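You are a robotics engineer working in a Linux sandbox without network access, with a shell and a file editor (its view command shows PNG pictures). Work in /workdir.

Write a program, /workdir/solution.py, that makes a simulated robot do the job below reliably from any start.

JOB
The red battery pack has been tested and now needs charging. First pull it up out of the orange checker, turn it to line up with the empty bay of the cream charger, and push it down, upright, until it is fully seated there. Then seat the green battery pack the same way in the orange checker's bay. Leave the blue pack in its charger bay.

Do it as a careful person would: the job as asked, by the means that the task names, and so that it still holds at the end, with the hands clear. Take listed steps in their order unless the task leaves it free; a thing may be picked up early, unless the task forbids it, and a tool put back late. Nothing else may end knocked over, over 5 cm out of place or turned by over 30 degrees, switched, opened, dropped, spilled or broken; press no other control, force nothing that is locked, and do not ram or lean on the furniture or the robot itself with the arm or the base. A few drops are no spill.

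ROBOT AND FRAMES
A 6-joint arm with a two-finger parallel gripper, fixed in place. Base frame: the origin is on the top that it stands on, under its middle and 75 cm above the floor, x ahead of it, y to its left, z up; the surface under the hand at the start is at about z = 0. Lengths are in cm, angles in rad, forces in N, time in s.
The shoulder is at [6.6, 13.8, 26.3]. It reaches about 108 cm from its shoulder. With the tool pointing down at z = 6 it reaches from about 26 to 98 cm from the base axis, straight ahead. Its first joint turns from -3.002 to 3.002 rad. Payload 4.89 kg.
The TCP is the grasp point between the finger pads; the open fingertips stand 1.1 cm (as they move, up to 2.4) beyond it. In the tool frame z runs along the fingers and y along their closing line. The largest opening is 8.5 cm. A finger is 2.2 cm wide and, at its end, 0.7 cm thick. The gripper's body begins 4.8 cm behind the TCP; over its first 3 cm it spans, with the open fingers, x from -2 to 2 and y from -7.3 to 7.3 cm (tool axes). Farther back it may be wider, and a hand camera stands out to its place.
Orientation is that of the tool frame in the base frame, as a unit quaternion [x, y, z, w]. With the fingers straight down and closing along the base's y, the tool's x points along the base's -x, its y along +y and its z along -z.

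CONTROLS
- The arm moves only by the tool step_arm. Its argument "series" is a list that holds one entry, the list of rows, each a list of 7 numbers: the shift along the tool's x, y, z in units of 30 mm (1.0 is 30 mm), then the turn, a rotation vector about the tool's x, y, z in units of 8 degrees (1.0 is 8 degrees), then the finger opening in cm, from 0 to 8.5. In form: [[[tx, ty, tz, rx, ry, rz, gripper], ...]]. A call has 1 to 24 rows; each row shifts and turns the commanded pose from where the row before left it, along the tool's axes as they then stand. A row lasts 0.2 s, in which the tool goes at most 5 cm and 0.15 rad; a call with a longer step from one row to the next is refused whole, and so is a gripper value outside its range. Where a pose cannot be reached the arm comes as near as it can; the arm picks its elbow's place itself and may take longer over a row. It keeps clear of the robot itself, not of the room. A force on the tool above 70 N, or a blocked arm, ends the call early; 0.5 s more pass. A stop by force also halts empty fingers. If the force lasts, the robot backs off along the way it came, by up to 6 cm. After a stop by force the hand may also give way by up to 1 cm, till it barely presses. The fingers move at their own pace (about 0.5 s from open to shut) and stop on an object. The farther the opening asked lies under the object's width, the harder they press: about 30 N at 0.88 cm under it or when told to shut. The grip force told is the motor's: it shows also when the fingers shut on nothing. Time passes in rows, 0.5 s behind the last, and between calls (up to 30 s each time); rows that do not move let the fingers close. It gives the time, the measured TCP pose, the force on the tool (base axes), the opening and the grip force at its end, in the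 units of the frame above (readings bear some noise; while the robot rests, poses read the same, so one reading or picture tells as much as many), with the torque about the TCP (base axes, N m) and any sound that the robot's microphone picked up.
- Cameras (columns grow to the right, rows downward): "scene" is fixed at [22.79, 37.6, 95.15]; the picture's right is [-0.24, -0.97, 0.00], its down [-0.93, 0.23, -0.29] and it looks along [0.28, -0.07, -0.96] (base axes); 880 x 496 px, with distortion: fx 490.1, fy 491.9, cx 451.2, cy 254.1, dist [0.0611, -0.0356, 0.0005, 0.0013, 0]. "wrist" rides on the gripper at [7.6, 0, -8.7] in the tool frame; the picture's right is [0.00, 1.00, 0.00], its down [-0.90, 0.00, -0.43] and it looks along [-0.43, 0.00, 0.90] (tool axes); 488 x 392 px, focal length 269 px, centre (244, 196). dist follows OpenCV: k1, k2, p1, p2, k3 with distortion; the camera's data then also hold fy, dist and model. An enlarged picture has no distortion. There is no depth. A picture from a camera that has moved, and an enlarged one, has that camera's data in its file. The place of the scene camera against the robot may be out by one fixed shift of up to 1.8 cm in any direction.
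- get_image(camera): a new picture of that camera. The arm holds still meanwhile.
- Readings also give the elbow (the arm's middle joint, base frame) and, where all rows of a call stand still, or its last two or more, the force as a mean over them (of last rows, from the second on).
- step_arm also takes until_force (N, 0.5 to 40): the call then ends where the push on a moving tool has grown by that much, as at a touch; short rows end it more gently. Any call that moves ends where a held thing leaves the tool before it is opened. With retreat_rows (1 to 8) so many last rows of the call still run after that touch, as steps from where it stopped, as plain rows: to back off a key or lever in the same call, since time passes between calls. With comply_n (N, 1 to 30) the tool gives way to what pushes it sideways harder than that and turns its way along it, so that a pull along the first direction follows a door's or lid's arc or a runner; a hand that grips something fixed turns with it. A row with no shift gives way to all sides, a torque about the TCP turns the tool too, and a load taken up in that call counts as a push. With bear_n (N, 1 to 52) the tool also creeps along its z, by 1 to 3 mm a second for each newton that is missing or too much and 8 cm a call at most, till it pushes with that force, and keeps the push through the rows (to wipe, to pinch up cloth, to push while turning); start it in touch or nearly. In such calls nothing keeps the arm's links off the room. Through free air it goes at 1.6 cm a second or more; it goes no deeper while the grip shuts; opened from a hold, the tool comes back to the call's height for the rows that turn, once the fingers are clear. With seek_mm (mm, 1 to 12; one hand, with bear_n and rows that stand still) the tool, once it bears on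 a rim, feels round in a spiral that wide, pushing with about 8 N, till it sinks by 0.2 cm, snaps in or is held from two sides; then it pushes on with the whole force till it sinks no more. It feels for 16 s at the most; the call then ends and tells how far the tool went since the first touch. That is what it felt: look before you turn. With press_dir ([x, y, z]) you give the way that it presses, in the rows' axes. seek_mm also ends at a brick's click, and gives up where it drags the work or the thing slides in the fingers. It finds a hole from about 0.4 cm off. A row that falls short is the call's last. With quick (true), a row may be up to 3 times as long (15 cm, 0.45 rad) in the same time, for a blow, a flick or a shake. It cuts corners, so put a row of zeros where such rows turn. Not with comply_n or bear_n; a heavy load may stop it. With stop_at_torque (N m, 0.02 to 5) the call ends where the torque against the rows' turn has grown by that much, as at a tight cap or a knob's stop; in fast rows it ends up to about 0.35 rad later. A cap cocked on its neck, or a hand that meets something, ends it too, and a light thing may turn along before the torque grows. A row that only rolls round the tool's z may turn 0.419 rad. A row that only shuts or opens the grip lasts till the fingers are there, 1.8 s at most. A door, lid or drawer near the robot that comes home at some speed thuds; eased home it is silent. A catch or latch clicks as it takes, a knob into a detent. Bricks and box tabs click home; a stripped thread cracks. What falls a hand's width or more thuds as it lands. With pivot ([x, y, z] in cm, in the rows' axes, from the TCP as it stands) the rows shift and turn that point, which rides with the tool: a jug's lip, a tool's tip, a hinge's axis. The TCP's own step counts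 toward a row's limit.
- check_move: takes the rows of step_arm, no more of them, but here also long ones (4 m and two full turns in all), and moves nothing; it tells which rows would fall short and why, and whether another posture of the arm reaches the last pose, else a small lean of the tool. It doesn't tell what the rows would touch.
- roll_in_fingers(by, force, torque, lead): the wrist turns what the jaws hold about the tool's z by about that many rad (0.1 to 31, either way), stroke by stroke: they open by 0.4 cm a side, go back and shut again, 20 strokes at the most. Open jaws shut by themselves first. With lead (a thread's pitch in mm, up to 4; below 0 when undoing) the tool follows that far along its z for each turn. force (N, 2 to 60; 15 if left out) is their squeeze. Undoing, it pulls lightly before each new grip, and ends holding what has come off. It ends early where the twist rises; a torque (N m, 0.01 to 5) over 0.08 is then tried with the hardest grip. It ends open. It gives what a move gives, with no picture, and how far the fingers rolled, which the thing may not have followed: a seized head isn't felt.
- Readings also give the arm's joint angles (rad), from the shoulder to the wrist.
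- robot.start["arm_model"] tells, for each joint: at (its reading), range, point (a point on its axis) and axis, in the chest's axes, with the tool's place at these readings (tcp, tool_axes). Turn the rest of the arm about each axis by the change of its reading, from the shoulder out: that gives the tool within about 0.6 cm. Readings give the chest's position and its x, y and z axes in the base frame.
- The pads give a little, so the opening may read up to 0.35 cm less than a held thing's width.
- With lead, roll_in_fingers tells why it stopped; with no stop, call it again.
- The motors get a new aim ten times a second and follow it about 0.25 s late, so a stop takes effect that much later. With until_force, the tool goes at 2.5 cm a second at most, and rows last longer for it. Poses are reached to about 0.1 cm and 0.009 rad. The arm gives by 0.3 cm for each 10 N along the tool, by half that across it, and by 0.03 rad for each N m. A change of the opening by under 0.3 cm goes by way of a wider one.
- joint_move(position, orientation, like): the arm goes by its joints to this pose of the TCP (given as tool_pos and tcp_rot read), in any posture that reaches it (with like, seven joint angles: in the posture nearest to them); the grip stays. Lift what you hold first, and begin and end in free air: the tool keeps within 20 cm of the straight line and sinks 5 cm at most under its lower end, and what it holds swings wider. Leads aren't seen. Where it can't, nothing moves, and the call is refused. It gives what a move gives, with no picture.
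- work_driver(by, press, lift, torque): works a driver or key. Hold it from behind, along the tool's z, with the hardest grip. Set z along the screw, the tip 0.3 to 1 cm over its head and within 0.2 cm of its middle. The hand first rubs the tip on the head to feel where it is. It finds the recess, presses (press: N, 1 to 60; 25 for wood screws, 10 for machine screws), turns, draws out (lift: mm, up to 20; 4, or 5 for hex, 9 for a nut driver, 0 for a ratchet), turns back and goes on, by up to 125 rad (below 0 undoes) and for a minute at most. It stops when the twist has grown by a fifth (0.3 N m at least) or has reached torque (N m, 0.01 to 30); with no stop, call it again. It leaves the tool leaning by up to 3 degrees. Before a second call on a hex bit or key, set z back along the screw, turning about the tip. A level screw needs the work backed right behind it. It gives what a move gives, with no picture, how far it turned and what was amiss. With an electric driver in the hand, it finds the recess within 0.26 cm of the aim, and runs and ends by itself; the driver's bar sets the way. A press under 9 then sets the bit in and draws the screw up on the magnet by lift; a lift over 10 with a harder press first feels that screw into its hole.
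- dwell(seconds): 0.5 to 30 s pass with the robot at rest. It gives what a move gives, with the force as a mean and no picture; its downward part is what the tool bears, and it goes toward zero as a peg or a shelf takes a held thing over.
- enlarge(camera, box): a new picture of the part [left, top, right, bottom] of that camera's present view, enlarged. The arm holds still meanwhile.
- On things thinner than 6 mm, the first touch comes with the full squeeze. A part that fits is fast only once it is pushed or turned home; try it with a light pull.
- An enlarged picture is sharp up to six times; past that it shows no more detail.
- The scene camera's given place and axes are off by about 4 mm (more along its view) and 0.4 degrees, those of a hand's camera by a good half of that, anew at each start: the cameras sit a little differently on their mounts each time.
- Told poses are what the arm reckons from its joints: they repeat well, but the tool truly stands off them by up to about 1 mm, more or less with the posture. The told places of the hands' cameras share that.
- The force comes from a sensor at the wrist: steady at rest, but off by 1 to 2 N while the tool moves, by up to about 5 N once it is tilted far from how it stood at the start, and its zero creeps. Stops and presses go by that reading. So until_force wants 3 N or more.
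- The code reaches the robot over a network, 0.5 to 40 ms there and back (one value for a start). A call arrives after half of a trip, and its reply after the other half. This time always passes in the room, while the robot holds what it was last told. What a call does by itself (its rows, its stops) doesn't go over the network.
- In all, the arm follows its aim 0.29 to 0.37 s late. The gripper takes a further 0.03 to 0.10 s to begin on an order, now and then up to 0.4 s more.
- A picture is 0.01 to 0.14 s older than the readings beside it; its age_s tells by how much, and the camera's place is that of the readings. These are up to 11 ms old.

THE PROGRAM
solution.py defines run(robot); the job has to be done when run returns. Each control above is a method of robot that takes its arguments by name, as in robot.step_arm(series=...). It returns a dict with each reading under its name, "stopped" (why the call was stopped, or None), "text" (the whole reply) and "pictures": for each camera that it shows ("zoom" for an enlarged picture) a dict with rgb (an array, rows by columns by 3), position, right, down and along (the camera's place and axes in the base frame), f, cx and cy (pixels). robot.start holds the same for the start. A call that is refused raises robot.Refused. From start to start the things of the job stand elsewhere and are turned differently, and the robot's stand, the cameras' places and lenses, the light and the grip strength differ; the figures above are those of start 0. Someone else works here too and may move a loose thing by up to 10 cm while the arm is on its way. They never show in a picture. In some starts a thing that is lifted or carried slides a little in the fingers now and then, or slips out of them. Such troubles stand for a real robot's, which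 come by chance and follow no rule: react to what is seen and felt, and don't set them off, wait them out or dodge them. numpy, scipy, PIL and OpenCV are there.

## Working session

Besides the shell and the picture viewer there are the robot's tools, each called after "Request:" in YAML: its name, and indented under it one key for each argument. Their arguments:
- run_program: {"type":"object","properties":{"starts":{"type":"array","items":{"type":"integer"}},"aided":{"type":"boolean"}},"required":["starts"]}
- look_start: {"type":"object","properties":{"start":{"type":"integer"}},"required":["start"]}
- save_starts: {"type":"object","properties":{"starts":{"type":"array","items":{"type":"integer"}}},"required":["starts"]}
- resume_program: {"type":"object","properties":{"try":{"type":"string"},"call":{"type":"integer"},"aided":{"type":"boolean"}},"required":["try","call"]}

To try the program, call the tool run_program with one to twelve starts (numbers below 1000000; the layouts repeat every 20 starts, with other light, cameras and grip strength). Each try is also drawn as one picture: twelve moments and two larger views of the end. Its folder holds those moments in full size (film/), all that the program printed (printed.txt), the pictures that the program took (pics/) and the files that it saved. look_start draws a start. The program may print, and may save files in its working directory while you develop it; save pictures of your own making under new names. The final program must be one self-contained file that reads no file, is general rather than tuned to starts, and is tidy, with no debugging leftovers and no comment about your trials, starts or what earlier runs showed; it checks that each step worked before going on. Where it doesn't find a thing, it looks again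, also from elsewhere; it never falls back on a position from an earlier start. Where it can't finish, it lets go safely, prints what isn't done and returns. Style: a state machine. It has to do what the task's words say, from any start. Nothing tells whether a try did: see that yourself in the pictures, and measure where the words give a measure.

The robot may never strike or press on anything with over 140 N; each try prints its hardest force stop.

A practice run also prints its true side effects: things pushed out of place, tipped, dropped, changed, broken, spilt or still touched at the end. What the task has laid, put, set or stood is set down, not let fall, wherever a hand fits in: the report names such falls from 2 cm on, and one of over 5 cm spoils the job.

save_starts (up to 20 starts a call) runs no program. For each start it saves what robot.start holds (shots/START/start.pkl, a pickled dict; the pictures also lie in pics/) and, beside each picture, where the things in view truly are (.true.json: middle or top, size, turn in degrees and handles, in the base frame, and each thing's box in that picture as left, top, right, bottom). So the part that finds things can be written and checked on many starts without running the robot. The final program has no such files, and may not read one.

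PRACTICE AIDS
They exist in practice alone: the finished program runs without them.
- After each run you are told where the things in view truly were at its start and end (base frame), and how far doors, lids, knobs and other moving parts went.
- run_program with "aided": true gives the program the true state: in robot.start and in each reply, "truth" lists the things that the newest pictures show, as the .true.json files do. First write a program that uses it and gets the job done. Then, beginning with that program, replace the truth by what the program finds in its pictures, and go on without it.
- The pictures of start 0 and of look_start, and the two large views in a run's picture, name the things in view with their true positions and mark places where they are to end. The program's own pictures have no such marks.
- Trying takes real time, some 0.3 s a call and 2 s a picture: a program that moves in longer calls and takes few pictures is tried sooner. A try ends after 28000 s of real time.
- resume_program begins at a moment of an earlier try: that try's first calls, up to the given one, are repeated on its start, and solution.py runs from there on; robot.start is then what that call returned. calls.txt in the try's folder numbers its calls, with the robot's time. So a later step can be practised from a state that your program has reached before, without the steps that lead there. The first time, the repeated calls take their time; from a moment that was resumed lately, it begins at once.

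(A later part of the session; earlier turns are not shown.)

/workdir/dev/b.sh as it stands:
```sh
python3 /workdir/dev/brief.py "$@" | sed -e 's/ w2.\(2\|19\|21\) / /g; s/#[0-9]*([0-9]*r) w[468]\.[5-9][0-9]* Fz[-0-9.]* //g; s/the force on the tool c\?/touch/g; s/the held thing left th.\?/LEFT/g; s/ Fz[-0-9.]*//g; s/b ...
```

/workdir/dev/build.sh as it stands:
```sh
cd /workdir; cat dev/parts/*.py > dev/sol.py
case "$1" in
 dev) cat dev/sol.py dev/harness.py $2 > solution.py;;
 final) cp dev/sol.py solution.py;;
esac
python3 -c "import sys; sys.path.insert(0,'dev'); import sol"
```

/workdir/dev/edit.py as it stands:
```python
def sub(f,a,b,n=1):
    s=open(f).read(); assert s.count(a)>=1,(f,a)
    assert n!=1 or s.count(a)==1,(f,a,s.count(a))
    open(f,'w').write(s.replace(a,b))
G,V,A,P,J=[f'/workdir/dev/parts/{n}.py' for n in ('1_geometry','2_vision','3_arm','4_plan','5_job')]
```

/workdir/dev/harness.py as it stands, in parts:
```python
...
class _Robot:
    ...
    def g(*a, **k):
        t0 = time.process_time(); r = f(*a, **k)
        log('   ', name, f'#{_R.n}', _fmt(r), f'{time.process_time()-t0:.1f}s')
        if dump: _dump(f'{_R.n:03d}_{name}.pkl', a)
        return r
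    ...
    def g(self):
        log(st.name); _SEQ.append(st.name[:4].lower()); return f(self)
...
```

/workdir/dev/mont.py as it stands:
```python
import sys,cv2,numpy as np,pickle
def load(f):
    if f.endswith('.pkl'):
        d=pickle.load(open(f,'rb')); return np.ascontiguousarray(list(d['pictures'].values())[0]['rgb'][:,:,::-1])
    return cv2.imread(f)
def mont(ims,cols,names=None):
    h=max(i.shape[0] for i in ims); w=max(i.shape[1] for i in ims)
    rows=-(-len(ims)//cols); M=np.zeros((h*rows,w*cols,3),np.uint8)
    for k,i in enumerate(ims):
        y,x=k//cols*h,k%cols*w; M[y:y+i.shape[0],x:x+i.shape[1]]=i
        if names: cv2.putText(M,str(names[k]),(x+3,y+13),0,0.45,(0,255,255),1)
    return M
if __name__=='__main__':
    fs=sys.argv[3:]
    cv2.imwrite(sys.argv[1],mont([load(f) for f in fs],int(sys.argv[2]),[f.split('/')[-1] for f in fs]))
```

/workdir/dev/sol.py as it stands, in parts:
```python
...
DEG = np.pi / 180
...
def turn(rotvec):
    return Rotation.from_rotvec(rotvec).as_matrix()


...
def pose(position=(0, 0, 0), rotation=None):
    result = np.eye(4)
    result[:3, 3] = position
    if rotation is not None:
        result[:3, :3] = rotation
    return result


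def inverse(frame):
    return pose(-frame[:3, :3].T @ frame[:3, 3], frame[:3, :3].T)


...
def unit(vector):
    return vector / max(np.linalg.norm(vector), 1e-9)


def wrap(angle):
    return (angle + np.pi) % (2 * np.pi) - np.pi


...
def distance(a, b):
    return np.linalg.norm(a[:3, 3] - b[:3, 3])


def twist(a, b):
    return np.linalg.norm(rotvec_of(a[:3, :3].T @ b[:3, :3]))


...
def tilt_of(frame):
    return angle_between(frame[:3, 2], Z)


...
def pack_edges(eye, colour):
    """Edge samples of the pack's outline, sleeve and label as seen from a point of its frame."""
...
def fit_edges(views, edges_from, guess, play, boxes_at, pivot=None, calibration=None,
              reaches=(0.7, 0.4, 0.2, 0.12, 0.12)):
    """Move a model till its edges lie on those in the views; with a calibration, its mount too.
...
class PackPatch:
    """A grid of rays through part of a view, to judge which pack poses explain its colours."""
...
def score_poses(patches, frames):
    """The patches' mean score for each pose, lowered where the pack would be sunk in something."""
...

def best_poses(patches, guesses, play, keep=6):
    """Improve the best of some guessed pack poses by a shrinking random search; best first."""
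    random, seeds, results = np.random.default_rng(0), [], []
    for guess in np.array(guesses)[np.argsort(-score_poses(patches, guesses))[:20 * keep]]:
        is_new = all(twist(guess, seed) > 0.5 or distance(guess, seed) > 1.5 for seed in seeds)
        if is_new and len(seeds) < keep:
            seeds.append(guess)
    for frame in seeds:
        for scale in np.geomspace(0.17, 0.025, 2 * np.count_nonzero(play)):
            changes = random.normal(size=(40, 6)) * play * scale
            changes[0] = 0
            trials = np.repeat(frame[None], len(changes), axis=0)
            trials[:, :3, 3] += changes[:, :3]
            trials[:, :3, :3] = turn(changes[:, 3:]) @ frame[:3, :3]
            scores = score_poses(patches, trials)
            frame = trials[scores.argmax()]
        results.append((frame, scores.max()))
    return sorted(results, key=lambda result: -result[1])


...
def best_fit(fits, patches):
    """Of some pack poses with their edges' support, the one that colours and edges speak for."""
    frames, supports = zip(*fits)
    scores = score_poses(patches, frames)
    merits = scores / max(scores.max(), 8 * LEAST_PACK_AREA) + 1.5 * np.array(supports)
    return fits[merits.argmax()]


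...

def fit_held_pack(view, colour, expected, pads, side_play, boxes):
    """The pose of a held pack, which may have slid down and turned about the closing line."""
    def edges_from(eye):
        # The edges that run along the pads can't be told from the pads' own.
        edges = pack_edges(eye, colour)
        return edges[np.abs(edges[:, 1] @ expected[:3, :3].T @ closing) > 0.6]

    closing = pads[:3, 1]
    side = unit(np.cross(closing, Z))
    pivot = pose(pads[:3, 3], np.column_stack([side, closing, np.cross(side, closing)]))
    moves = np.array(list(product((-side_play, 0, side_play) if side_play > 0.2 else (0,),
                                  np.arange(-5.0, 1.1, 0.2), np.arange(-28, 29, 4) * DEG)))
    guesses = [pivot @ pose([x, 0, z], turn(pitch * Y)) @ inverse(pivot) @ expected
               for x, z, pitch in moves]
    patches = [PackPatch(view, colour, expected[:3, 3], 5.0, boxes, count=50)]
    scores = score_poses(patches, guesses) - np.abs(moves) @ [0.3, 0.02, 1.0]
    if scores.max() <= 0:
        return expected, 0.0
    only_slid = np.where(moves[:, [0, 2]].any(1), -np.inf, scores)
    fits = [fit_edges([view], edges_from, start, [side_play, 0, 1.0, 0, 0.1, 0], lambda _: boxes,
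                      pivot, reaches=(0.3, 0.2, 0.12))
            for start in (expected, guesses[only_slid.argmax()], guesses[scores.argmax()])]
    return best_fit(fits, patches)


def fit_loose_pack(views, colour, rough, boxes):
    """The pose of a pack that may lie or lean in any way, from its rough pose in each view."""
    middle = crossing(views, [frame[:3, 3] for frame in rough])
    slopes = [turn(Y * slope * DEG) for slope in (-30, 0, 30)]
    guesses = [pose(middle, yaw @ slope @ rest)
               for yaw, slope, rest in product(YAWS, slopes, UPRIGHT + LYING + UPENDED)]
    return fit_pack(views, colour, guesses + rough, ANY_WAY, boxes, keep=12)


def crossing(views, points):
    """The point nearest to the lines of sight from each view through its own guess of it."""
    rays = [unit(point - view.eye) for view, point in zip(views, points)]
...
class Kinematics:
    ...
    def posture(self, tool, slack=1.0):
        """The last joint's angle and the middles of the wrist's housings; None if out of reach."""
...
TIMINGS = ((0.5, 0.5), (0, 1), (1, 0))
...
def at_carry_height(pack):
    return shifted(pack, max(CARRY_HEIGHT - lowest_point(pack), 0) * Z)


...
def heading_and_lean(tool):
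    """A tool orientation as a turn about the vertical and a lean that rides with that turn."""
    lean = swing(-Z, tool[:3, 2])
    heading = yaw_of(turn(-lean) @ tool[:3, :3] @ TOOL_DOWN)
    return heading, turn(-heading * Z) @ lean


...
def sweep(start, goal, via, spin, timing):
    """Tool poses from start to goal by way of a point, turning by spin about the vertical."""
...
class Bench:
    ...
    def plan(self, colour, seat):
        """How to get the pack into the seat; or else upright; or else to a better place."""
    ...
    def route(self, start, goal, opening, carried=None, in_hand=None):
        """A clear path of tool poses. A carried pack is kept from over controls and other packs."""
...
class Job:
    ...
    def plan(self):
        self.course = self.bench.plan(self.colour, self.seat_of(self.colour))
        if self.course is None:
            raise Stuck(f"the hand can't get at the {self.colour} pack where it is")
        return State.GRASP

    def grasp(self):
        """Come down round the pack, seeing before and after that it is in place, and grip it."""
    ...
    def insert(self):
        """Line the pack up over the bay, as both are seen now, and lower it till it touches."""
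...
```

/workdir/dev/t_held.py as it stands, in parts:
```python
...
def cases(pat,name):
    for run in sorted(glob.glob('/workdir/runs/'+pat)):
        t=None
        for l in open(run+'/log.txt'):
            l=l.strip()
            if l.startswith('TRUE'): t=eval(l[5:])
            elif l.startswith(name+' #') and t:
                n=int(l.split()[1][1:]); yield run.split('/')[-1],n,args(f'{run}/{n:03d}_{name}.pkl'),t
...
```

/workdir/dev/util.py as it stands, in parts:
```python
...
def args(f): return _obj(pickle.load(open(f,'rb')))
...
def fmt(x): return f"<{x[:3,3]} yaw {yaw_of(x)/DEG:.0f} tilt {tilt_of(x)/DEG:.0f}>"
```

View /workdir/runs/011_start2/film.png

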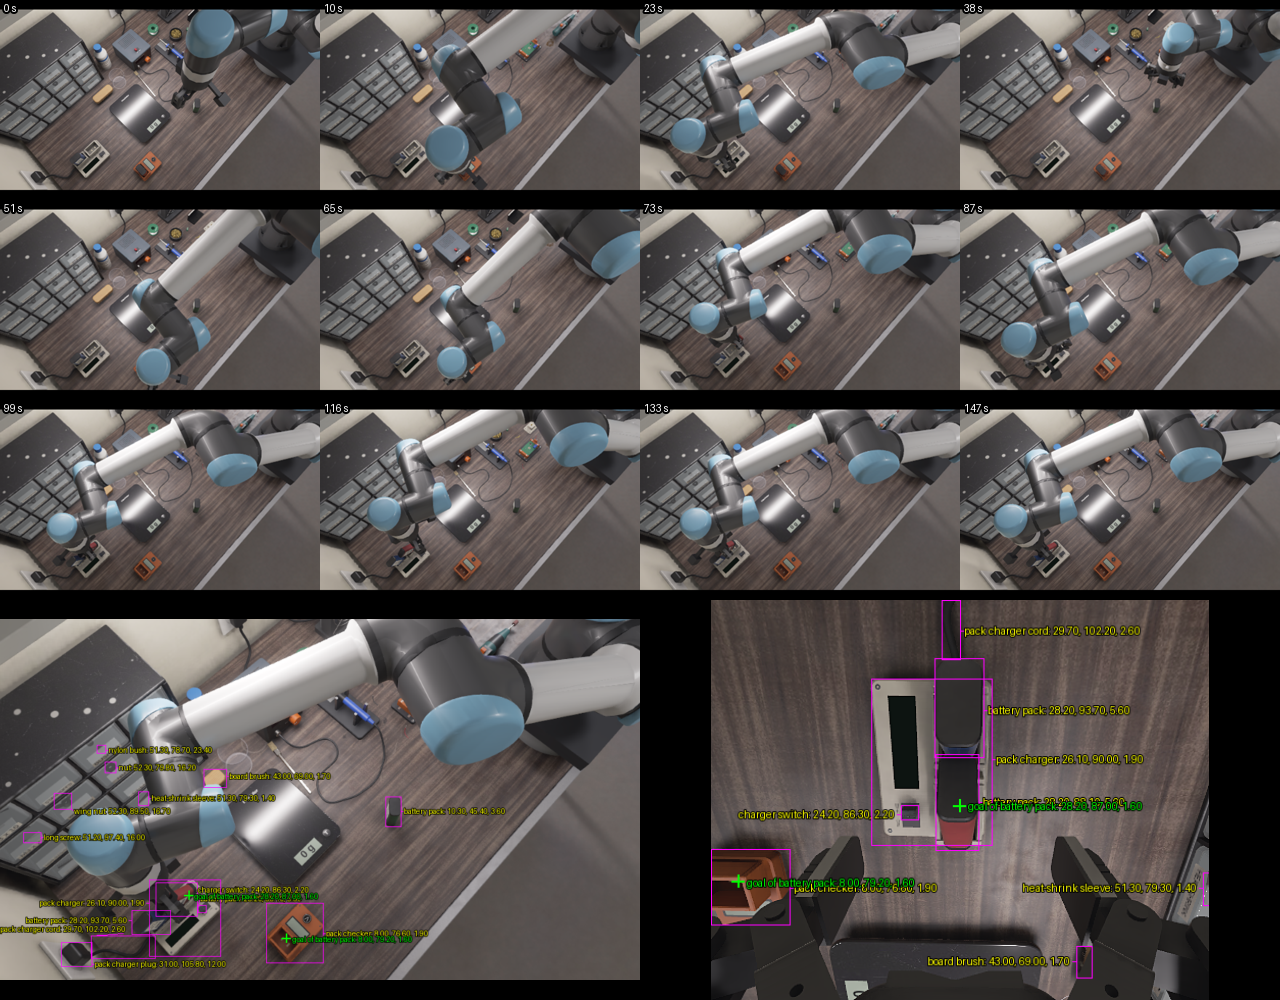

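```bash
cd /workdir && cat dev/t_held.py; cat > dev/t_plan.py <<'E'
import sys; sys.path.insert(0,'/workdir/dev')
from util import *
b,col,seat=args('runs/011_start2/066_plan.pkl')
pack=b.packs[col]
p=b.plan(col,seat); print(p.grasp.width,p.grasp.slant/DEG,fmt(p.goal))
a=at_carry_height(pack)@p.grasp.tool; g=at_carry_height(p.goal)@p.grasp.tool
print(b.kinematics.posture(a)[0],b.kinematics.posture(g)[0],heading_and_lean(a),heading_and_lean(g))
t=time.time(); r=b.route(a,g,2.2,col,inverse(p.grasp.tool)); print(r and len(r),time.time()-t)
short = wrap(heading_and_lean(g)[0] - heading_and_lean(a)[0])
for spin in (short, short - np.copysign(2 * np.pi, short)):
  for tm in TIMINGS:
    path=sweep(a,g,(a[:3,3]+g[:3,3])/2,spin,tm)
    print(spin,tm,[ (lambda q: q and round(float(q[0]),1))(b.kinematics.posture(x,0.3)) for x in path[::3]])
E
python3 dev/t_plan.py;  sh dev/b.sh 011_start0 011_start6 011_start10 | sed 's/ \[[0-9.,-]*,3.6\][-0-9]*\/0//g' | cut -c1-300
```

```text
import sys,re; sys.path.insert(0,'/workdir/dev')
from util import *
def cases(pat,name):
    for run in sorted(glob.glob('/workdir/runs/'+pat)):
        t=None
        for l in open(run+'/log.txt'):
            l=l.strip()
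            if l.startswith('TRUE'): t=eval(l[5:])
            elif l.startswith(name+' #') and t:
                n=int(l.split()[1][1:]); yield run.split('/')[-1],n,args(f'{run}/{n:03d}_{name}.pkl'),t
if __name__=='__main__':
    E={}
    for run,n,a,t in cases(sys.argv[1],'fit_held_pack'):
        c,yaw,tilt=min(t,key=lambda x:np.linalg.norm(x[0]-a[2][:3,3]))
        p,s=fit_held_pack(*a); q=p if s>0.3 else a[2]
        e=(q[:3,3]-c)@a[3][:3,:3]; dt=tilt_of(q)/DEG-tilt; kind='up' if a[3][2,2]<-.8 and tilt<30 else 'other'
        E.setdefault(kind,[]).append([*e,dt,s])
        if np.linalg.norm(e)>(0.25 if kind=='up' else .4) or abs(dt)>4 or s<.5: print(run,n,kind,e,f'dt {dt:.0f} s {s:.2f} true slide',(c-a[2][:3,3])@a[3][:3,:3],tilt,round(tilt_of(a[2])/DEG))
    for k,v in E.items(): print(k,len(v),'rms',np.sqrt(np.mean(np.square(v),0)))
2.2 48.69425349867459 <[28.23 78.14  3.6 ] yaw -140 tilt 0>
2.727715167569782 -2.7535850812430467 (np.float64(-1.5618215671346989), array([-0.01,  0.09,  0.  ])) (np.float64(-2.443460952792061), array([0.  , 0.85, 0.  ]))
None 0.34710049629211426
-0.8816393856573623 (0.5, 0.5) [2.7, None, -3.0, -2.8]
-0.8816393856573623 (0, 1) [2.7, None, -3.0, -2.8, -2.7, -2.7, -2.8]
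-0.8816393856573623 (1, 0) [2.7, 2.7, 2.7, 2.7, 2.9, None, -2.8]
5.401545921522224 (0.5, 0.5) [2.7, 2.4, 2.1, 1.8, 1.5, 1.2, 0.9, None, None, None, None, None, None, None, -1.2, -1.5, -1.9, -2.3, -2.7]
5.401545921522224 (0, 1) [2.7, 2.4, 2.0, 1.6, None, None, None, None, None, None, None, None, None, -1.9, -2.4, -2.7, -2.7, -2.7, -2.7, -2.7, -2.7, -2.7, -2.7, -2.7, -2.7, -2.7, -2.7, -2.7, -2.8, -2.8]
5.401545921522224 (1, 0) [2.7, 2.7, 2.7, 2.7, 2.7, 2.7, 2.7, 2.7, 2.7, 2.7, 2.7, 2.7, 2.7, 2.7, 2.7, 2.6, 2.2, 1.9, 1.5, 1.1, 0.7, 0.4, None, None, None, -0.8, -1.1, -1.5, -2.0, -2.5]
== 011_start0
|FIND_ |CALIB |MEASU |SURVE f21[32.7,40.2,3.6]-109/0:0.96 
FIND_ f27[54.5,50.3,5.2]-45/0:0.96 |PLAN #27 BAY slant=0 at=[0. 0. 1.6] goal=<[74.42 41.62 5.2] -135/0> |Gok 
LIFT #33(8r) T[54.5,50.3,8.4]-45/1 f34[54.6,50.3,8.4]-45/0:0.97 
CARRY #35(2r) T[55.3,49.1,8.4]-51/1 f36[55.3,49.1,8.4]-51/0:0.97 
CARRY #37(16r) T[71.7,38.9,8.5]-135/0 f38[71.7,38.9,8.4]-135/0:0.98 #39(2r) #40(3r) w3.25 #41(3r) T[72.2,39.4,7.4]-135/5 f42[72.5,39.8,6.2]-135/4:0.77 
LIFT #43(6r) T[72.2,39.4,9.7]-135/5 f44[72.5,39.7,8.5]-135/4:0.73 
CARRY #45(3r) w0.0 |RECOV 
FIND_ T[75.2,42.5,5.8]-135/36 f54[75.1,42.5,5.8]-135/36:0.88 |PLAN #54 BAY slant=31 at=[0.61 0. 1.44] goal=<[74.42 41.62 5.2] -135/0> |Gok 
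LIFT #60(8r) T[75.1,42.5,8.8]-135/36 f61[75.1,42.5,8.9]-135/36:1.00 
CARRY #62(12r) T[75.7,40.4,8.5]-135/0 f63[75.7,40.4,8.5]-135/0:0.97 
CARRY #64(3r) T[74.4,41.6,8.4]-135/0 f65[74.4,41.6,8.4]-135/0:0.94 
INSER #67(20r) row 16: touch T[32.7,40.2,3.6]-109/0 f68[74.4,41.6,5.2]-135/0:0.97 |PRESS |CHECK f79[74.5,41.6,5.2]-134/1:0.90 
FIND_ f85[32.7,40.2,3.6]-109/0:1.00 |PLAN #85 BAY slant=0 at=[0. 0. 1.6] goal=<[54.57 50.32 5.2] -45/0> |Gok 
LIFT #91(11r) T[32.8,40.2,8.4]-109/0 f92[32.8,40.2,8.4]-109/0:1.00 
CARRY #93(17r) T[51.8,53.0,8.3]-45/1 f94[51.9,53.0,8.2]-45/1:0.92 #95(2r) #96(3r) w3.2 #97(3r) w0.0 |RECOV 
FIND_ T[46.0,63.8,1.1]35/90 f107[46.0,63.7,1.2]34/90:0.97 |PLAN #107 bay=False w=4.0 open=6.6 slant=90 at=[-0. -1.44 0.4] goal=<[43.99 41.72 1.1] 90/90> |Gok 
LIFT #113(11r) w4.0 T[45.9,63.8,5.9]35/90 f114[46.0,63.8,5.8]34/90:1.00 
CARRY #115(11r) w0.0 row 11: LEFT|RECOV 
FIND_ T[45.1,50.9,1.1]80/90 f124[45.0,50.9,1.1]80/90:0.96 |PLAN #124 bay=False w=4.0 open=6.6 slant=90 at=[0. -1.44 0.4] goal=<[43.04 42.85 1.1] 110/90> |Gok 
LIFT #130(11r) w4.0 T[45.0,50.9,5.9]80/90 f131[45.0,50.9,5.8]80/90:1.00 
CARRY #132(3r) w4.0 T[44.4,48.2,5.9]90/90 f133[44.4,48.2,5.9]90/90:0.99 
CARRY #134(5r) w4.0 T[43.0,42.9,5.9]110/90 f135[43.0,42.9,5.8]110/90:0.99 |SET_D #136(24r) w4.0 row 22: touch 
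FIND_ T[43.0,42.8,1.1]110/90 f145[43.0,42.8,1.1]110/90:1.00 |PLAN #145 bay=False w=4.0 open=6.6 slant=65 at=[0. -1.7 0.84] goal=<[41.03 34.75 3.6] 100/0> |Gok 
LIFT #151(11r) w4.0 T[43.1,42.7,5.9]110/90 f152[43.0,42.7,5.9]110/90:0.96 
CARRY #153(14r) w0.0 row 9: LEFT |RECOV 
FIND_ T[42.1,41.3,1.1]117/90 f162[42.1,41.2,1.1]117/90:0.99 |PLAN #162 bay=False w=4.0 open=6.6 slant=65 at=[-0. -1.7 0.84] goal=<[40.1 33.24 3.6] 120/0> |GRASP f164[42.1,41.3,1.1]117/90:1.00 T[36.7,38.7,1.1]117/90 f166[40.9,41.0,1.1]111/90:0.00 |RECOV 
FIND_ f175[36.7,38.7,1.1]117/90:0.99 |PLAN #175 bay=False w=4.0 open=6.6 slant=65 at=[0. -1.7 0.84] goal=<[38.72 32.7 3.6] 120/0> |Gok 
LIFT #181(11r) w4.0 T[36.7,38.7,5.8]117/90 f182[36.7,38.7,5.8]117/90:0.95 
CARRY #183(14r) w4.0 T[38.7,32.6,8.2]120/0 f184[38.7,32.6,8.3]120/0:0.96 |SET_D #185(24r) w4.0 row 21: touch 
FIND_ T[38.8,32.7,3.6]120/0 f194[38.8,32.6,3.6]120/0:0.96 |PLAN #194 BAY slant=0 at=[0. 0. 1.6] goal=<[54.7 50.16 5.2] -41/0> |Gok 
LIFT #200(11r) T[38.6,32.8,5.2]120/1 f201[38.7,32.8,5.1]120/1:1.00 |SET_D #202(14r) row 8: touch 
FIND_ T[38.7,32.8,3.6]120/0 f211[38.7,32.8,3.6]120/0:0.98 |PLAN #211 BAY slant=0 at=[0. 0. 1.6] goal=<[54.7 50.16 5.2] -41/0> |Gok 
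LIFT #217(11r) T[38.6,32.7,8.4]120/0 f218[38.6,32.7,8.4]119/0:1.00 
CARRY #219(24r) #220(2r) T[51.8,52.6,8.5]-41/0 f221[51.8,52.7,8.5]-41/0:0.92 
CARRY #222(4r) T[54.7,50.1,8.3]-42/0 f223[54.7,50.2,8.4]-42/0:0.94 
INSER #225(20r) row 15: touch T f226[54.8,50.2,5.3]-42/1:0.91 |PRESS |CHECK T f236[54.8,50.1,5.2]-42/0:0.90 |FINAL
== 011_start6
|FIND_ |CALIB |MEASU |SURVE f21[60.5,9.4,3.6]13/0:0.93 
FIND_ f27[69.2,-8.0,5.2]-90/0:0.95 |PLAN #27 BAY slant=0 at=[0. 0. 1.6] goal=<[77.13 -28.23 5.2] 180/0> |Gok 
LIFT #33(8r) T[69.2,-8.0,8.4]-90/0 f34[69.2,-8.0,8.4]-90/0:1.00 
CARRY #35(2r) T[68.8,-9.5,8.4]-96/0 f36[68.9,-9.6,8.4]-96/0:1.00 
CARRY #37(15r) T[73.2,-28.3,8.4]180/0 f38[73.2,-28.3,8.4]-180/0:0.95 #39(2r) #40(3r) w3.2 #41(3r) w0.0 |RECOV 
FIND_ T[66.9,-28.2,2.0]180/90 f50[67.0,-28.2,2.0]58/90:0.95 |PLAN #50 bay=False w=2.2 open=4.8 slant=90 at=[-1.2 0. 0.4] goal=<[66.95 -22.25 2.] 180/90> |Gok 
LIFT #56(11r) T[66.9,-28.3,6.8]-98/90 f57[66.9,-28.3,6.8]180/90:0.97 
CARRY #58(5r) T[67.0,-22.2,6.8]-95/90 f59[67.0,-22.2,6.8]180/90:0.98 |SET_D #60(24r) row 22: touch 
FIND_ T[67.0,-22.2,2.0]116/90 f70[67.0,-22.2,2.0]166/90:0.94 |PLAN #70 bay=False w=2.2 open=4.8 slant=65 at=[-1.09 0. 0.91] goal=<[54.98 -10.25 3.6] 180/0> |Gok 
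LIFT #76(11r) T[67.0,-22.3,6.7]137/90 f77[67.0,-22.3,6.8]49/90:1.00 
CARRY #78(14r) T[55.1,-10.2,8.1]180/3 f79[55.0,-10.2,8.0]180/2:0.94 |SET_D #80(24r) row 22: touch 
FIND_ T[55.0,-10.3,3.6]180/0 f89[55.0,-10.3,3.6]-180/0:0.91 |PLAN #89 BAY slant=0 at=[0. 0. 1.6] goal=<[77.13 -28.23 5.2] 180/0> |Gok 
LIFT #95(11r) T[55.0,-10.3,8.4]-180/0 f96[55.0,-10.3,8.3]-180/0:1.00 
CARRY #97(18r) T[73.3,-28.3,8.5]-180/0 f98[73.3,-28.3,8.5]-180/0:1.00 
CARRY #99(4r) T[77.1,-28.2,7.8]-180/0 f100[77.2,-28.2,7.8]-180/0:0.94 
INSER #102(18r) row 14: touch T[60.5,9.4,3.6]13/0 f103[77.1,-28.2,5.3]180/0:1.00 |PRESS |CHECK T[60.5,9.4,3.6]13/0 f114[77.2,-28.3,5.3]-180/1:0.95 
FIND_ f120[60.5,9.4,3.6]14/0:0.95 |PLAN #120 BAY slant=0 at=[0. 0. 1.6] goal=<[69.23 -8.02 5.2] -90/0> |Gok 
LIFT #126(11r) T[60.5,9.4,8.4]13/0 f127[60.5,9.3,8.4]14/0:1.00 
CARRY #128(17r) T[69.1,-4.2,8.5]-90/0 f129[69.2,-4.1,8.7]-90/1:0.97 #130(3r) #131(3r) w3.2 #132(3r) w0.0 |RECOV 
FIND_ T[69.3,-9.1,5.4]-91/61 f141[69.4,-9.1,5.4]-92/61:0.96 |PLAN #141 BAY slant=31 at=[-0.63 0. 1.43] goal=<[69.23 -8.02 5.2] -90/0> |Gok 
LIFT #147(7r) T[69.3,-9.1,8.2]-92/62 f148[69.3,-9.1,7.7]-92/68:0.97 
CARRY #149(16r) w0.0 row 11: LEFT|RECOV 
FIND_ T[75.2,-9.5,1.1]16/90 f158[75.3,-9.5,1.1]16/90:0.96 |PLAN #158 bay=False w=4.0 open=6.6 slant=70 at=[0. 1.68 2.56] goal=<[67.26 -23.53 3.6] -20/0> |GRASP f160[75.3,-9.5,1.1]16/90:0.98 T[80.4,-15.8,1.1]16/90 f162[73.3,-7.7,1.1]7/90:0.00 |RECOV 
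FIND_ f172[80.5,-15.8,1.2]16/90:1.00 |PLAN #172 bay=False w=4.0 open=6.6 slant=90 at=[0. 1.44 0.4] goal=<[70.45 -17.81 1.1] -70/90> |Gok 
LIFT #178(11r) w0.0 row 11: LEFT|RECOV 
FIND_ T[80.9,-15.2,1.1]22/90 f187[80.9,-15.2,1.1]22/90:0.99 |PLAN #187 bay=False w=4.0 open=6.6 slant=55 at=[0. 1.67 1.8] goal=<[70.9 -17.25 3.6] 0/0> |GRASP f189[80.9,-15.2,1.1]22/90:0.98 T[80.9,-15.2,1.1]22/90 f191[80.9,-15.2,1.1]22/90:0.91 
LIFT #193(11r) w4.0 T[80.9,-15.2,5.9]22/90 f194[80.9,-15.2,5.9]22/91:0.98 
CARRY #195(14r) w4.0 T[70.8,-17.3,8.4]0/1 f196[70.9,-17.5,8.4]0/2:0.81 |SET_D #197(24r) w4.0 row 23: touch 
FIND_ T[70.9,-17.0,3.6]0/0 f206[70.9,-17.0,3.6]-0/0:0.95 |PLAN #206 BAY slant=0 at=[0. 0. 1.6] goal=<[69.23 -8.02 5.2] -90/0> |Gok 
LIFT #212(11r) T[70.8,-17.0,8.4]0/0 f213[70.8,-17.0,8.4]-0/0:1.00 
CARRY #214(15r) T[69.2,-11.9,8.3]-90/0 f215[69.2,-11.9,8.4]-90/0:1.00 
CARRY #216(4r) T[69.2,-8.0,8.3]-90/0 f217[69.3,-8.0,8.4]-90/0:1.00 
INSER T[69.2,-8.1,8.3]-90/0 #219(22r) row 16: touch T[68.9,-8.2,5.2]-90/1 f220[68.9,-8.2,5.3]-90/0:0.94 |PRESS |CHECK T f230[68.9,-8.2,5.3]-91/0:0.85 |FINAL
== 011_start10
|FIND_ |CALIB |MEASU |SURVE f24[24.8,85.4,5.1]-164/46:0.26 f28[24.1,86.6,3.0]-95/117:0.00 f34[0.7,45.0,3.6]175/0:1.00 
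FIND_ f40[8.1,74.2,5.2]-0/0:0.93 |PLAN #40 BAY slant=0 at=[0. 0. 1.6] goal=<[28.27 82.09 5.2] -90/0> |Gok 
LIFT #46(8r) T[8.0,74.1,8.4]0/0 f47[8.1,74.1,8.3]0/0:1.00 
CARRY #48(2r) T[9.3,73.9,8.4]-5/0 f49[9.4,73.9,8.3]-5/0:1.00 
CARRY #50(16r) w0.0 row 16: LEFT|RECOV 
FIND_ T[27.6,71.5,3.6]-91/0 f59[27.6,71.5,3.6]-91/0:0.98 |PLAN #59 BAY slant=0 at=[0. 0. 1.6] goal=<[28.27 82.09 5.2] -90/0> |Gok 
LIFT #65(11r) T[27.6,71.5,8.4]-91/0 f66[27.6,71.4,8.4]-91/0:1.00 
CARRY #67(6r) T[28.3,78.3,8.4]-90/0 f68[28.3,78.3,8.3]-90/0:1.00 #69(2r) #70(3r) w3.2 #71(3r) w0.0 |RECOV 
FIND_ T[28.3,71.2,2.0]-90/90 f80[28.4,71.2,2.0]-144/90:0.95 |PLAN #80 bay=False w=2.2 open=4.8 slant=90 at=[-1.2 0. 0.4] goal=<[22.35 71.25 2.] -80/90> |Gok 
LIFT #86(11r) T[28.3,71.2,6.8]-1/90 f87[28.4,71.2,6.8]-66/89:0.97 
CARRY #88(5r) T[22.4,71.2,6.8]44/90 f89[22.4,71.2,6.8]-89/90:0.97 |SET_D #90(24r) row 22: touch 
FIND_ T[22.3,71.3,2.0]-82/90 f100[22.4,71.3,2.0]-125/90:0.93 |PLAN #100 bay=False w=2.2 open=4.8 slant=65 at=[-1.09 0. 0.91] goal=<[28.39 71.26 3.6] -20/0> |Gok 
LIFT #106(11r) T[22.3,71.3,6.8]-101/90 f107[22.4,71.2,6.8]168/90:1.00 
CARRY #108(16r) w0.0 row 16: LEFT|RECOV 
FIND_ T[31.4,74.3,1.1]-30/90 f118[31.5,74.2,1.1]-30/90:0.99 |PLAN #118 bay=False w=4.0 open=6.6 slant=105 at=[0. -1.65 0.13] goal=<[23.53 72.2 1.1] -150/90> |Gok 
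LIFT #124(11r) w4.0 T[31.5,74.3,5.8]-30/90 f125[31.5,74.3,5.8]-29/90:1.00 
CARRY #126(18r) w4.0 T[23.6,72.1,5.9]-151/90 f127[23.6,72.1,5.9]-150/90:0.88 |SET_D #128(24r) w4.0 row 22: touch 
FIND_ T[23.6,72.2,1.1]-150/90 f138[23.7,72.2,1.1]-150/90:0.99 |PLAN #138 bay=False w=4.0 open=6.6 slant=90 at=[0. -1.44 0.4] goal=<[17.66 76.16 1.1] -150/90> |Gok 
LIFT #144(11r) w0.0 row 11: LEFT|RECOV 
FIND_ T[23.9,72.7,1.1]-146/90 f153[24.0,72.6,1.2]-146/90:0.97 |PLAN #153 bay=False w=4.0 open=6.6 slant=90 at=[0. -1.44 0.4] goal=<[16.01 78.62 1.1] -150/90> |Gok 
LIFT #159(11r) w4.0 T[24.0,72.7,5.9]-146/90 f160[24.0,72.6,5.9]-146/90:0.99 
CARRY #161(8r) w0.0 row 8: LEFT |RECOV 
FIND_ T[18.9,78.1,1.1]-121/90 f170[18.9,78.1,1.1]-121/90:0.98 |PLAN #170 bay=False w=4.0 open=6.6 slant=90 at=[0. -1.44 -1.] goal=<[24.93 72.09 1.1] -150/90> |Gok 
LIFT #176(11r) w4.0 T[18.9,78.1,5.9]-121/90 f177[18.9,78.1,5.8]-121/90:1.00 
CARRY #178(7r) w4.0 T[24.9,72.2,5.7]-150/94 f179[24.9,72.2,5.7]-150/94:1.00 |SET_D #180(24r) w4.0 row 22: touch 
FIND_ T[24.9,72.2,1.1]-150/90 f189[25.0,72.1,1.1]-150/90:0.98 |PLAN #189 bay=False w=4.0 open=6.6 slant=90 at=[0. -1.44 0.4] goal=<[16.96 72.14 1.1] -150/90> |Gok 
LIFT #195(11r) w4.0 T[24.9,72.2,5.9]-150/90 f196[25.0,72.1,5.8]-150/90:1.00 
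CARRY #197(7r) w4.0 T[16.9,72.2,5.9]-150/90 f198[17.0,72.2,5.9]-150/90:1.00 |SET_D #199(24r) w4.0 row 22: touch 
FIND_ T[16.9,72.2,1.1]-150/90 f208[17.0,72.2,1.1]-150/90:0.99 |PLAN #208 bay=False w=4.0 open=6.6 slant=65 at=[0. -1.7 0.84] goal=<[24.97 72.15 3.6] -120/0> |Gok 
LIFT #214(11r) w4.0 T[16.9,72.2,5.8]-150/90 f215[16.9,72.1,5.8]-150/90:0.99 
CARRY #216(14r) w0.0 row 14: LEFT|RECOV 
FIND_ T[25.7,70.4,2.1]-157/77 f225[25.8,70.4,2.1]-157/77:0.96 |PLAN #225 bay=False w=4.0 open=6.6 slant=77 at=[0.1 -1.99 0.85] goal=<[17.75 72.38 1.1] -150/90> |Gok 
LIFT #231(11r) w4.0 T[25.6,70.4,6.8]-157/77 f232[25.6,70.3,6.8]-157/77:0.99 
CARRY #233(7r) w4.0 T[17.6,72.5,5.8]-150/90 f234[17.7,72.4,5.8]-150/90:1.00 |SET_D #235(24r) w4.0 row 22: touch 
FIND_ T[17.8,72.4,1.1]-150/90 f244[17.9,72.4,1.1]-150/90:1.00 |PLAN #244 bay=False w=4.0 open=6.6 slant=65 at=[0. -1.7 0.84] goal=<[25.85 72.4 3.6] -120/0> |Gok 
LIFT #250(11r) w4.0 T[17.8,72.5,5.8]-150/90 f251[17.9,72.4,5.8]-150/90:0.97 
CARRY #252(14r) w4.0 T[25.8,72.5,8.3]-120/0 f253[25.8,72.5,8.3]-120/0:1.00 |SET_D #254(24r) w4.0 row 21: touch 
FIND_ T[25.7,72.5,3.6]-120/0 f263[25.7,72.4,3.6]-120/0:0.97 |PLAN #263 BAY slant=0 at=[0. 0. 1.6] goal=<[28.27 82.09 5.2] -90/0> |Gok 
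LIFT #269(11r) T[25.7,72.6,6.5]-120/0 f270[25.7,72.5,6.6]-120/1:0.75 
LIFT #271(5r) T[25.7,72.6,8.3]-120/0 f272[25.7,72.5,8.3]-120/1:1.00 
CARRY #273(7r) T[28.2,78.3,8.4]-90/0 f274[28.3,78.2,8.3]-90/0:1.00 
CARRY #275(4r) T[28.2,82.2,8.5]-90/0 f276[28.2,82.2,8.4]-90/0:0.91 
INSER #278(21r) row 17: touch T[28.3,82.1,5.2]-90/1 f279[28.4,82.0,5.2]-90/1:1.00 |PRESS |CHECK T[0.6,45.0,3.6]175/0 f290[28.4,82.1,5.2]-90/0:0.98 
FIND_ f296[0.7,45.0,3.6]175/0:0.98 |PLAN #296 BAY slant=0 at=[0. 0. 1.6] goal=<[8.08 74.18 5.2] 0/0> |Gok 
LIFT #302(11r) T[0.6,44.9,8.4]175/0 f303[0.7,44.9,8.4]175/0:1.00 
CARRY #304(24r) #305(4r) T[4.3,74.2,7.9]0/0 f306[4.2,74.2,8.1]0/1:0.97 #307(3r) #308(3r) w3.2 #309(3r) w0.0 |RECOV 
FIND_ T[9.1,74.2,5.4]0/60 f318[9.2,74.2,5.4]-1/60:0.96 |PLAN #318 BAY slant=30 at=[-0.6 -0. 1.44] goal=<[8.08 74.18 5.2] 0/0> |Gok 
LIFT #324(7r) T[9.1,74.2,8.2]-1/60 f325[9.1,74.2,8.2]-0/59:0.98 
CARRY #326(15r) T[8.3,75.9,8.3]0/1 f327[8.0,75.9,8.5]0/3:0.89 
CARRY #328(3r) T[8.4,74.2,8.2]0/3 f329[8.1,74.2,8.3]0/2:0.55 
INSER #331(20r) row 15: touch T[8.4,74.3,5.2]0/1 f332[8.2,74.3,5.3]-1/0:0.62 |PRESS |CHECK T f343[8.4,74.4,5.2]-2/1:0.91 |FINAL
```

```bash
cd /workdir && cat > dev/e2.py <<'E'
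import sys; sys.path.insert(0,'/workdir/dev')
from edit import *
s=open(V).read()
i=s.index('def fit_held_pack'); j=s.index('def fit_loose_pack')
s=s[:i]+'''def fit_held_pack(view, colour, expected, pads, side_play, boxes):
    """The pose of a held pack, which may have slid down and turned about the closing line.

    If its edges don't bear out a small slip, it may have been knocked, and is sought more widely.
    """
    closing = pads[:3, 1]
    side = unit(np.cross(closing, Z))
    pivot = pose(pads[:3, 3], np.column_stack([side, closing, np.cross(side, closing)]))
    patches = [PackPatch(view, colour, expected[:3, 3], 5.0, boxes, count=50)]

    def edges_from(eye):
        # The edges that run along the pads can't be told from the pads' own.
        edges = pack_edges(eye, colour)
        return edges[np.abs(edges[:, 1] @ expected[:3, :3].T @ closing) > 0.6]

    def seek(play, most_pitch, keep):
        sides = np.linspace(-play, play, 2 * round(play / 0.5) + 1) * (play > 0.25)
        pitches = np.arange(-most_pitch, most_pitch + 1, 4) * DEG
        moves = np.array(list(product(sides, np.arange(-5.0, 1.1, 0.2), pitches)))
        guesses = [pivot @ pose([x, 0, z], turn(pitch * Y)) @ inverse(pivot) @ expected
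                   for x, z, pitch in moves]
        scores = score_poses(patches, guesses) - np.abs(moves) @ [0.3, 0.02, 1.0]
        if scores.max() <= 0:
            return expected, 0.0
        only_slid = np.where(moves[:, [0, 2]].any(1), -np.inf, scores)
        starts = [expected, guesses[only_slid.argmax()], *best_apart(guesses, scores, keep, 0.3)]
        return best_fit([fit_edges([view], edges_from, start, [play, 0, 1.0, 0, 0.1, 0],
                                   lambda _: boxes, pivot, reaches=(0.3, 0.2, 0.12))
                         for start in starts], patches)

    slipped = seek(side_play, 28, keep=1)
    knocked = seek(2.0, 60, keep=8) if slipped[1] < 0.8 else slipped
    return knocked if knocked[1] > max(slipped[1] + 0.15, 0.7) else slipped


'''+s[j:]
open(V,'w').write(s)
sub(V,'''def best_poses(patches, guesses, play, keep=6):
    """Improve the best of some guessed pack poses by a shrinking random search; best first."""
    random, seeds, results = np.random.default_rng(0), [], []
    for guess in np.array(guesses)[np.argsort(-score_poses(patches, guesses))[:20 * keep]]:
        is_new = all(twist(guess, seed) > 0.5 or distance(guess, seed) > 1.5 for seed in seeds)
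        if is_new and len(seeds) < keep:
            seeds.append(guess)
    for frame in seeds:
''','''def best_apart(frames, scores, keep, spacing=1.0):
    """The poses of the highest scores, leaving out those that are close to a better one."""
    kept = []
    for frame in np.array(frames)[np.argsort(-scores)[:20 * keep]]:
        gaps = [max(twist(frame, other) / 0.5, distance(frame, other) / 1.5) for other in kept]
        if len(kept) < keep and all(gap > spacing for gap in gaps):
            kept.append(frame)
    return kept


def best_poses(patches, guesses, play, keep=6):
    """Improve the best of some guessed pack poses by a shrinking random search; best first."""
    random, results = np.random.default_rng(0), []
    for frame in best_apart(guesses, score_poses(patches, guesses), keep):
''')
E
python3 dev/e2.py; sh dev/build.sh; time python3 dev/t_held.py '01*'
```

```text
010_start15 109 up [ 0.17 -0.03 -0.2 ] dt -1 s 0.95 true slide [-0.19  0.03  0.28] 1 0
011_start10 327 up [ 0.17  0.   -0.32] dt 2 s 0.89 true slide [-0.12 -0.    0.2 ] 1 0
011_start10 329 up [-0.27  0.04  0.81] dt 9 s 0.81 true slide [-0.16 -0.04  0.33] 3 0
011_start10 332 up [0.06 0.01 0.46] dt 10 s 0.88 true slide [-0.12 -0.01  0.21] 1 0
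011_start6 148 other [-0.22  0.03  0.5 ] dt 6 s 0.97 true slide [ 0.   -0.03  0.01] 62 61
011_start8 42 other [ 0.18 -0.01 -0.37] dt -4 s 1.00 true slide [-2.09  0.01  2.66] 38 0
011_start8 44 other [ 1.68 -0.08 -1.31] dt 5 s 0.92 true slide [-1.71  0.08  4.11] 42 0
011_start8 46 other [-0.03 -0.04 -0.28] dt -7 s 0.97 true slide [-1.57  0.04  2.  ] 42 30
011_start8 48 up [ 0.01 -0.05 -0.32] dt -7 s 1.00 true slide [-1.24  0.05  2.49] 26 0
011_start8 51 other [ 0.23  0.02 -0.84] dt -8 s 0.97 true slide [-0.91 -0.02  2.63] 35 0
011_start8 53 other [ 1.28 -0.   -1.01] dt 21 s 0.92 true slide [-0.97  0.    2.58] 35 1
011_start8 55 other [-0.11  0.01 -0.23] dt -7 s 0.92 true slide [-0.94 -0.01  2.54] 32 0
011_start8 58 other [ 0.39 -0.03 -0.27] dt 6 s 0.97 true slide [-0.69  0.03  2.53] 39 0
011_start8 62 up [ 0.81 -0.07 -0.79] dt 12 s 0.95 true slide [-1.08  0.07  2.15] 28 0
011_start8 64 other [-0.25 -0.02 -0.13] dt -14 s 0.94 true slide [-0.68  0.02  2.4 ] 38 0
011_start8 67 other [ 0.86 -0.01 -0.75] dt 13 s 0.96 true slide [-0.69  0.01  2.36] 38 0
011_start8 69 other [ 0.55 -0.04 -0.52] dt 9 s 0.98 true slide [-0.7   0.04  2.25] 38 2
011_start8 71 other [-0.33 -0.05  0.01] dt -13 s 0.92 true slide [-0.62  0.05  2.34] 38 0
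011_start8 74 other [ 0.63 -0.02 -0.53] dt 10 s 0.98 true slide [-0.59  0.02  2.28] 39 0
011_start8 76 other [-0.33 -0.09  0.09] dt -9 s 0.92 true slide [-0.67  0.09  2.21] 39 2
011_start8 78 other [-0.24 -0.02 -0.28] dt -18 s 0.88 true slide [-0.63  0.02  2.3 ] 39 0
011_start8 81 other [ 0.69 -0.03 -0.65] dt 11 s 0.98 true slide [-0.55  0.03  2.3 ] 39 0
011_start8 83 other [-0.37 -0.03  0.14] dt -11 s 0.92 true slide [-0.73  0.03  2.05] 39 4
011_start8 85 other [ 0.84 -0.07 -0.75] dt 12 s 0.97 true slide [-0.7   0.07  2.12] 35 0
011_start8 88 other [ 0.75 -0.01 -0.71] dt 12 s 1.00 true slide [-0.53  0.01  2.25] 39 0
011_start8 92 other [ 0.76 -0.07 -0.66] dt 10 s 1.00 true slide [-0.47  0.07  2.43] 44 0
011_start8 99 other [-0.34 -0.05 -0.23] dt -18 s 0.92 true slide [-0.45  0.05  2.41] 43 0
011_start8 102 other [ 0.53 -0.05 -2.13] dt -38 s 0.27 true slide [-0.53  0.05  2.13] 38 0
011_start8 104 other [ 1.4  -0.13 -1.33] dt 18 s 0.97 true slide [-0.58  0.13  2.14] 38 0
011_start8 106 other [-0.38 -0.04  0.09] dt -14 s 0.88 true slide [-0.58  0.04  2.14] 39 0
011_start8 110 other [ 0.46 -0.09 -0.48] dt 7 s 0.94 true slide [-0.51  0.09  2.22] 39 0
011_start8 188 other [-0.11  0.    2.03] dt 18 s 0.94 true slide [-0.   -0.    0.16] 1 0
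up 132 rms [0.09 0.04 0.13 1.71 0.96]
other 66 rms [0.43 0.04 0.52 8.82 0.95]
real	4m29.816s
user	3m58.324s
sys	0m31.460s
```

```bash
cd /workdir && cat > dev/e3.py <<'E'
import sys; sys.path.insert(0,'/workdir/dev')
from edit import *
s=open(V).read()
i=s.index('def fit_held_pack'); j=s.index('def fit_loose_pack')
s=s[:i]+'''def fit_held_pack(view, colour, expected, pads, side_play, boxes):
    """The pose of a held pack, which may have slid down and turned about the closing line."""
    def edges_from(eye):
        # The edges that run along the pads can't be told from the pads' own.
        edges = pack_edges(eye, colour)
        return edges[np.abs(edges[:, 1] @ expected[:3, :3].T @ closing) > 0.6]

    closing = pads[:3, 1]
    side = unit(np.cross(closing, Z))
    pivot = pose(pads[:3, 3], np.column_stack([side, closing, np.cross(side, closing)]))
    moves = np.array(list(product((-side_play, 0, side_play) if side_play > 0.2 else (0,),
                                  np.arange(-5.0, 1.1, 0.2), np.arange(-28, 29, 4) * DEG)))
    guesses = [pivot @ pose([x, 0, z], turn(pitch * Y)) @ inverse(pivot) @ expected
               for x, z, pitch in moves]
    patches = [PackPatch(view, colour, expected[:3, 3], 5.0, boxes, count=50)]
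    scores = score_poses(patches, guesses) - np.abs(moves) @ [0.3, 0.02, 1.0]
    if scores.max() <= 0:
        return expected, 0.0
    only_slid = np.where(moves[:, [0, 2]].any(1), -np.inf, scores)
    fits = [fit_edges([view], edges_from, start, [side_play, 0, 1.0, 0, 0.1, 0], lambda _: boxes,
                      pivot, reaches=(0.3, 0.2, 0.12))
            for start in (expected, guesses[only_slid.argmax()], guesses[scores.argmax()])]
    return best_fit(fits, patches)


'''+s[j:]
i=s.index('def best_apart'); j=s.index('        for scale in np.geomspace')
s=s[:i]+'''def best_poses(patches, guesses, play, keep=6):
    """Improve the best of some guessed pack poses by a shrinking random search; best first."""
    random, seeds, results = np.random.default_rng(0), [], []
    for guess in np.array(guesses)[np.argsort(-score_poses(patches, guesses))[:20 * keep]]:
        is_new = all(twist(guess, seed) > 0.5 or distance(guess, seed) > 1.5 for seed in seeds)
        if is_new and len(seeds) < keep:
            seeds.append(guess)
    for frame in seeds:
'''+s[j:]
open(V,'w').write(s)
E
python3 dev/e3.py; sh dev/build.sh; cat > dev/t_low.py <<'E'
from t_held import *
k=0
for run,n,a,t in cases(sys.argv[1],'fit_held_pack'):
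    if run=='011_start8' and 50<n<115: continue
    c,yaw,tilt=min(t,key=lambda x:np.linalg.norm(x[0]-a[2][:3,3]))
    p,s=fit_held_pack(*a); k+=1
    if s<0.78: print(run,n,f's {s:.2f} change {distance(p,a[2]):.1f} {twist(p,a[2]):.2f} err {np.linalg.norm(p[:3,3]-c):.1f} {tilt_of(p)/DEG-tilt:.0f} play {a[4]}',flush=True)
print(k)
E
cd dev; (python3 t_low.py '01*' > /tmp/l1 &) ; python3 t_low.py '00[3-8]*'; sleep 20; cat /tmp/l1
```

```text
010_start16 41 s 0.77 change 0.0 0.00 err 0.2 0 play 0.05
010_start16 69 s 0.73 change 1.4 0.01 err 0.3 1 play 0.05
010_start16 71 s 0.75 change 0.0 0.00 err 0.3 1 play 0.05
010_start7 40 s 0.75 change 0.0 0.00 err 0.1 0 play 0.05
011_start0 42 s 0.77 change 2.1 0.06 err 1.2 -1 play 0.05
011_start0 44 s 0.73 change 0.0 0.00 err 1.2 -1 play 0.05Traceback (most recent call last):
  File "/workdir/dev/t_low.py", line 3, in <module>
    for run,n,a,t in cases(sys.argv[1],'fit_held_pack'):
                     ~~~~~^^^^^^^^^^^^^^^^^^^^^^^^^^^^^
  File "/workdir/dev/t_held.py", line 8, in cases
    if l.startswith('TRUE'): t=eval(l[5:])
                               ~~~~^^^^^^^
  File "<string>", line 1, in <module>
NameError: name 'survey' is not defined
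```

```bash
cd /workdir/dev; python3 t_low.py '00[4578]*'; cat /tmp/l1
```

```text
010_start16 41 s 0.77 change 0.0 0.00 err 0.2 0 play 0.05
010_start16 69 s 0.73 change 1.4 0.01 err 0.3 1 play 0.05
010_start16 71 s 0.75 change 0.0 0.00 err 0.3 1 play 0.05
010_start7 40 s 0.75 change 0.0 0.00 err 0.1 0 play 0.05
011_start0 42 s 0.77 change 2.1 0.06 err 1.2 -1 play 0.05
011_start0 44 s 0.73 change 0.0 0.00 err 1.2 -1 play 0.05Traceback (most recent call last):
  File "/workdir/dev/t_low.py", line 3, in <module>
    for run,n,a,t in cases(sys.argv[1],'fit_held_pack'):
                     ~~~~~^^^^^^^^^^^^^^^^^^^^^^^^^^^^^
  File "/workdir/dev/t_held.py", line 6, in cases
    for l in open(run+'/log.txt'):
             ~~~~^^^^^^^^^^^^^^^^
FileNotFoundError: [Errno 2] No such file or directory: '/workdir/runs/004_start9/log.txt'
```

```bash
cd /workdir/dev; python3 t_low.py '00[78]*' 2>&1 | tail -20; cat /tmp/l1
```

```text
008_start1 224 s 0.75 change 3.3 0.02 err 0.3 1 play 0.04
008_start11 32 s 0.73 change 0.0 0.00 err 0.0 0 play 0.04
008_start4 107 s 0.70 change 0.6 0.02 err 0.1 0 play 0.04
008_start5 114 s 0.62 change 1.1 0.17 err 1.1 -35 play 0.04
008_start5 116 s 0.67 change 0.9 0.01 err 0.7 -33 play 0.04
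008_start5 135 s 0.48 change 0.6 0.04 err 0.9 -22 play 0.04
008_start5 190 s 0.48 change 0.4 0.13 err 0.7 -1 play 0.04
008_start7 33 s 0.69 change 0.1 0.00 err 0.2 0 play 0.04
126
010_start16 41 s 0.77 change 0.0 0.00 err 0.2 0 play 0.05
010_start16 69 s 0.73 change 1.4 0.01 err 0.3 1 play 0.05
010_start16 71 s 0.75 change 0.0 0.00 err 0.3 1 play 0.05
010_start7 40 s 0.75 change 0.0 0.00 err 0.1 0 play 0.05
011_start0 42 s 0.77 change 2.1 0.06 err 1.2 -1 play 0.05
011_start0 44 s 0.73 change 0.0 0.00 err 1.2 -1 play 0.05
011_start10 270 s 0.75 change 1.8 0.01 err 0.1 1 play 0.05
011_start10 329 s 0.55 change 0.2 0.04 err 0.3 -1 play 0.05
011_start10 332 s 0.62 change 0.0 0.01 err 0.2 -1 play 0.05
011_start3 108 s 0.70 change 0.0 0.00 err 0.1 0 play 0.5
011_start3 110 s 0.73 change 0.1 0.01 err 0.1 -1 play 0.05
011_start3 113 s 0.56 change 0.0 0.02 err 0.2 -0 play 0.05
011_start8 42 s 0.54 change 1.3 0.16 err 4.5 -29 play 0.05
011_start8 44 s 0.58 change 2.1 0.52 err 2.6 -12 play 0.05
011_start8 46 s 0.52 change 0.6 0.24 err 2.7 -25 play 0.05
011_start8 48 s 0.48 change 0.2 0.06 err 2.9 -23 play 0.05
011_start8 184 s 0.76 change 0.1 0.03 err 0.1 -2 play 0.05
011_start8 188 s 0.60 change 0.1 0.03 err 0.0 0 play 0.5
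171
```

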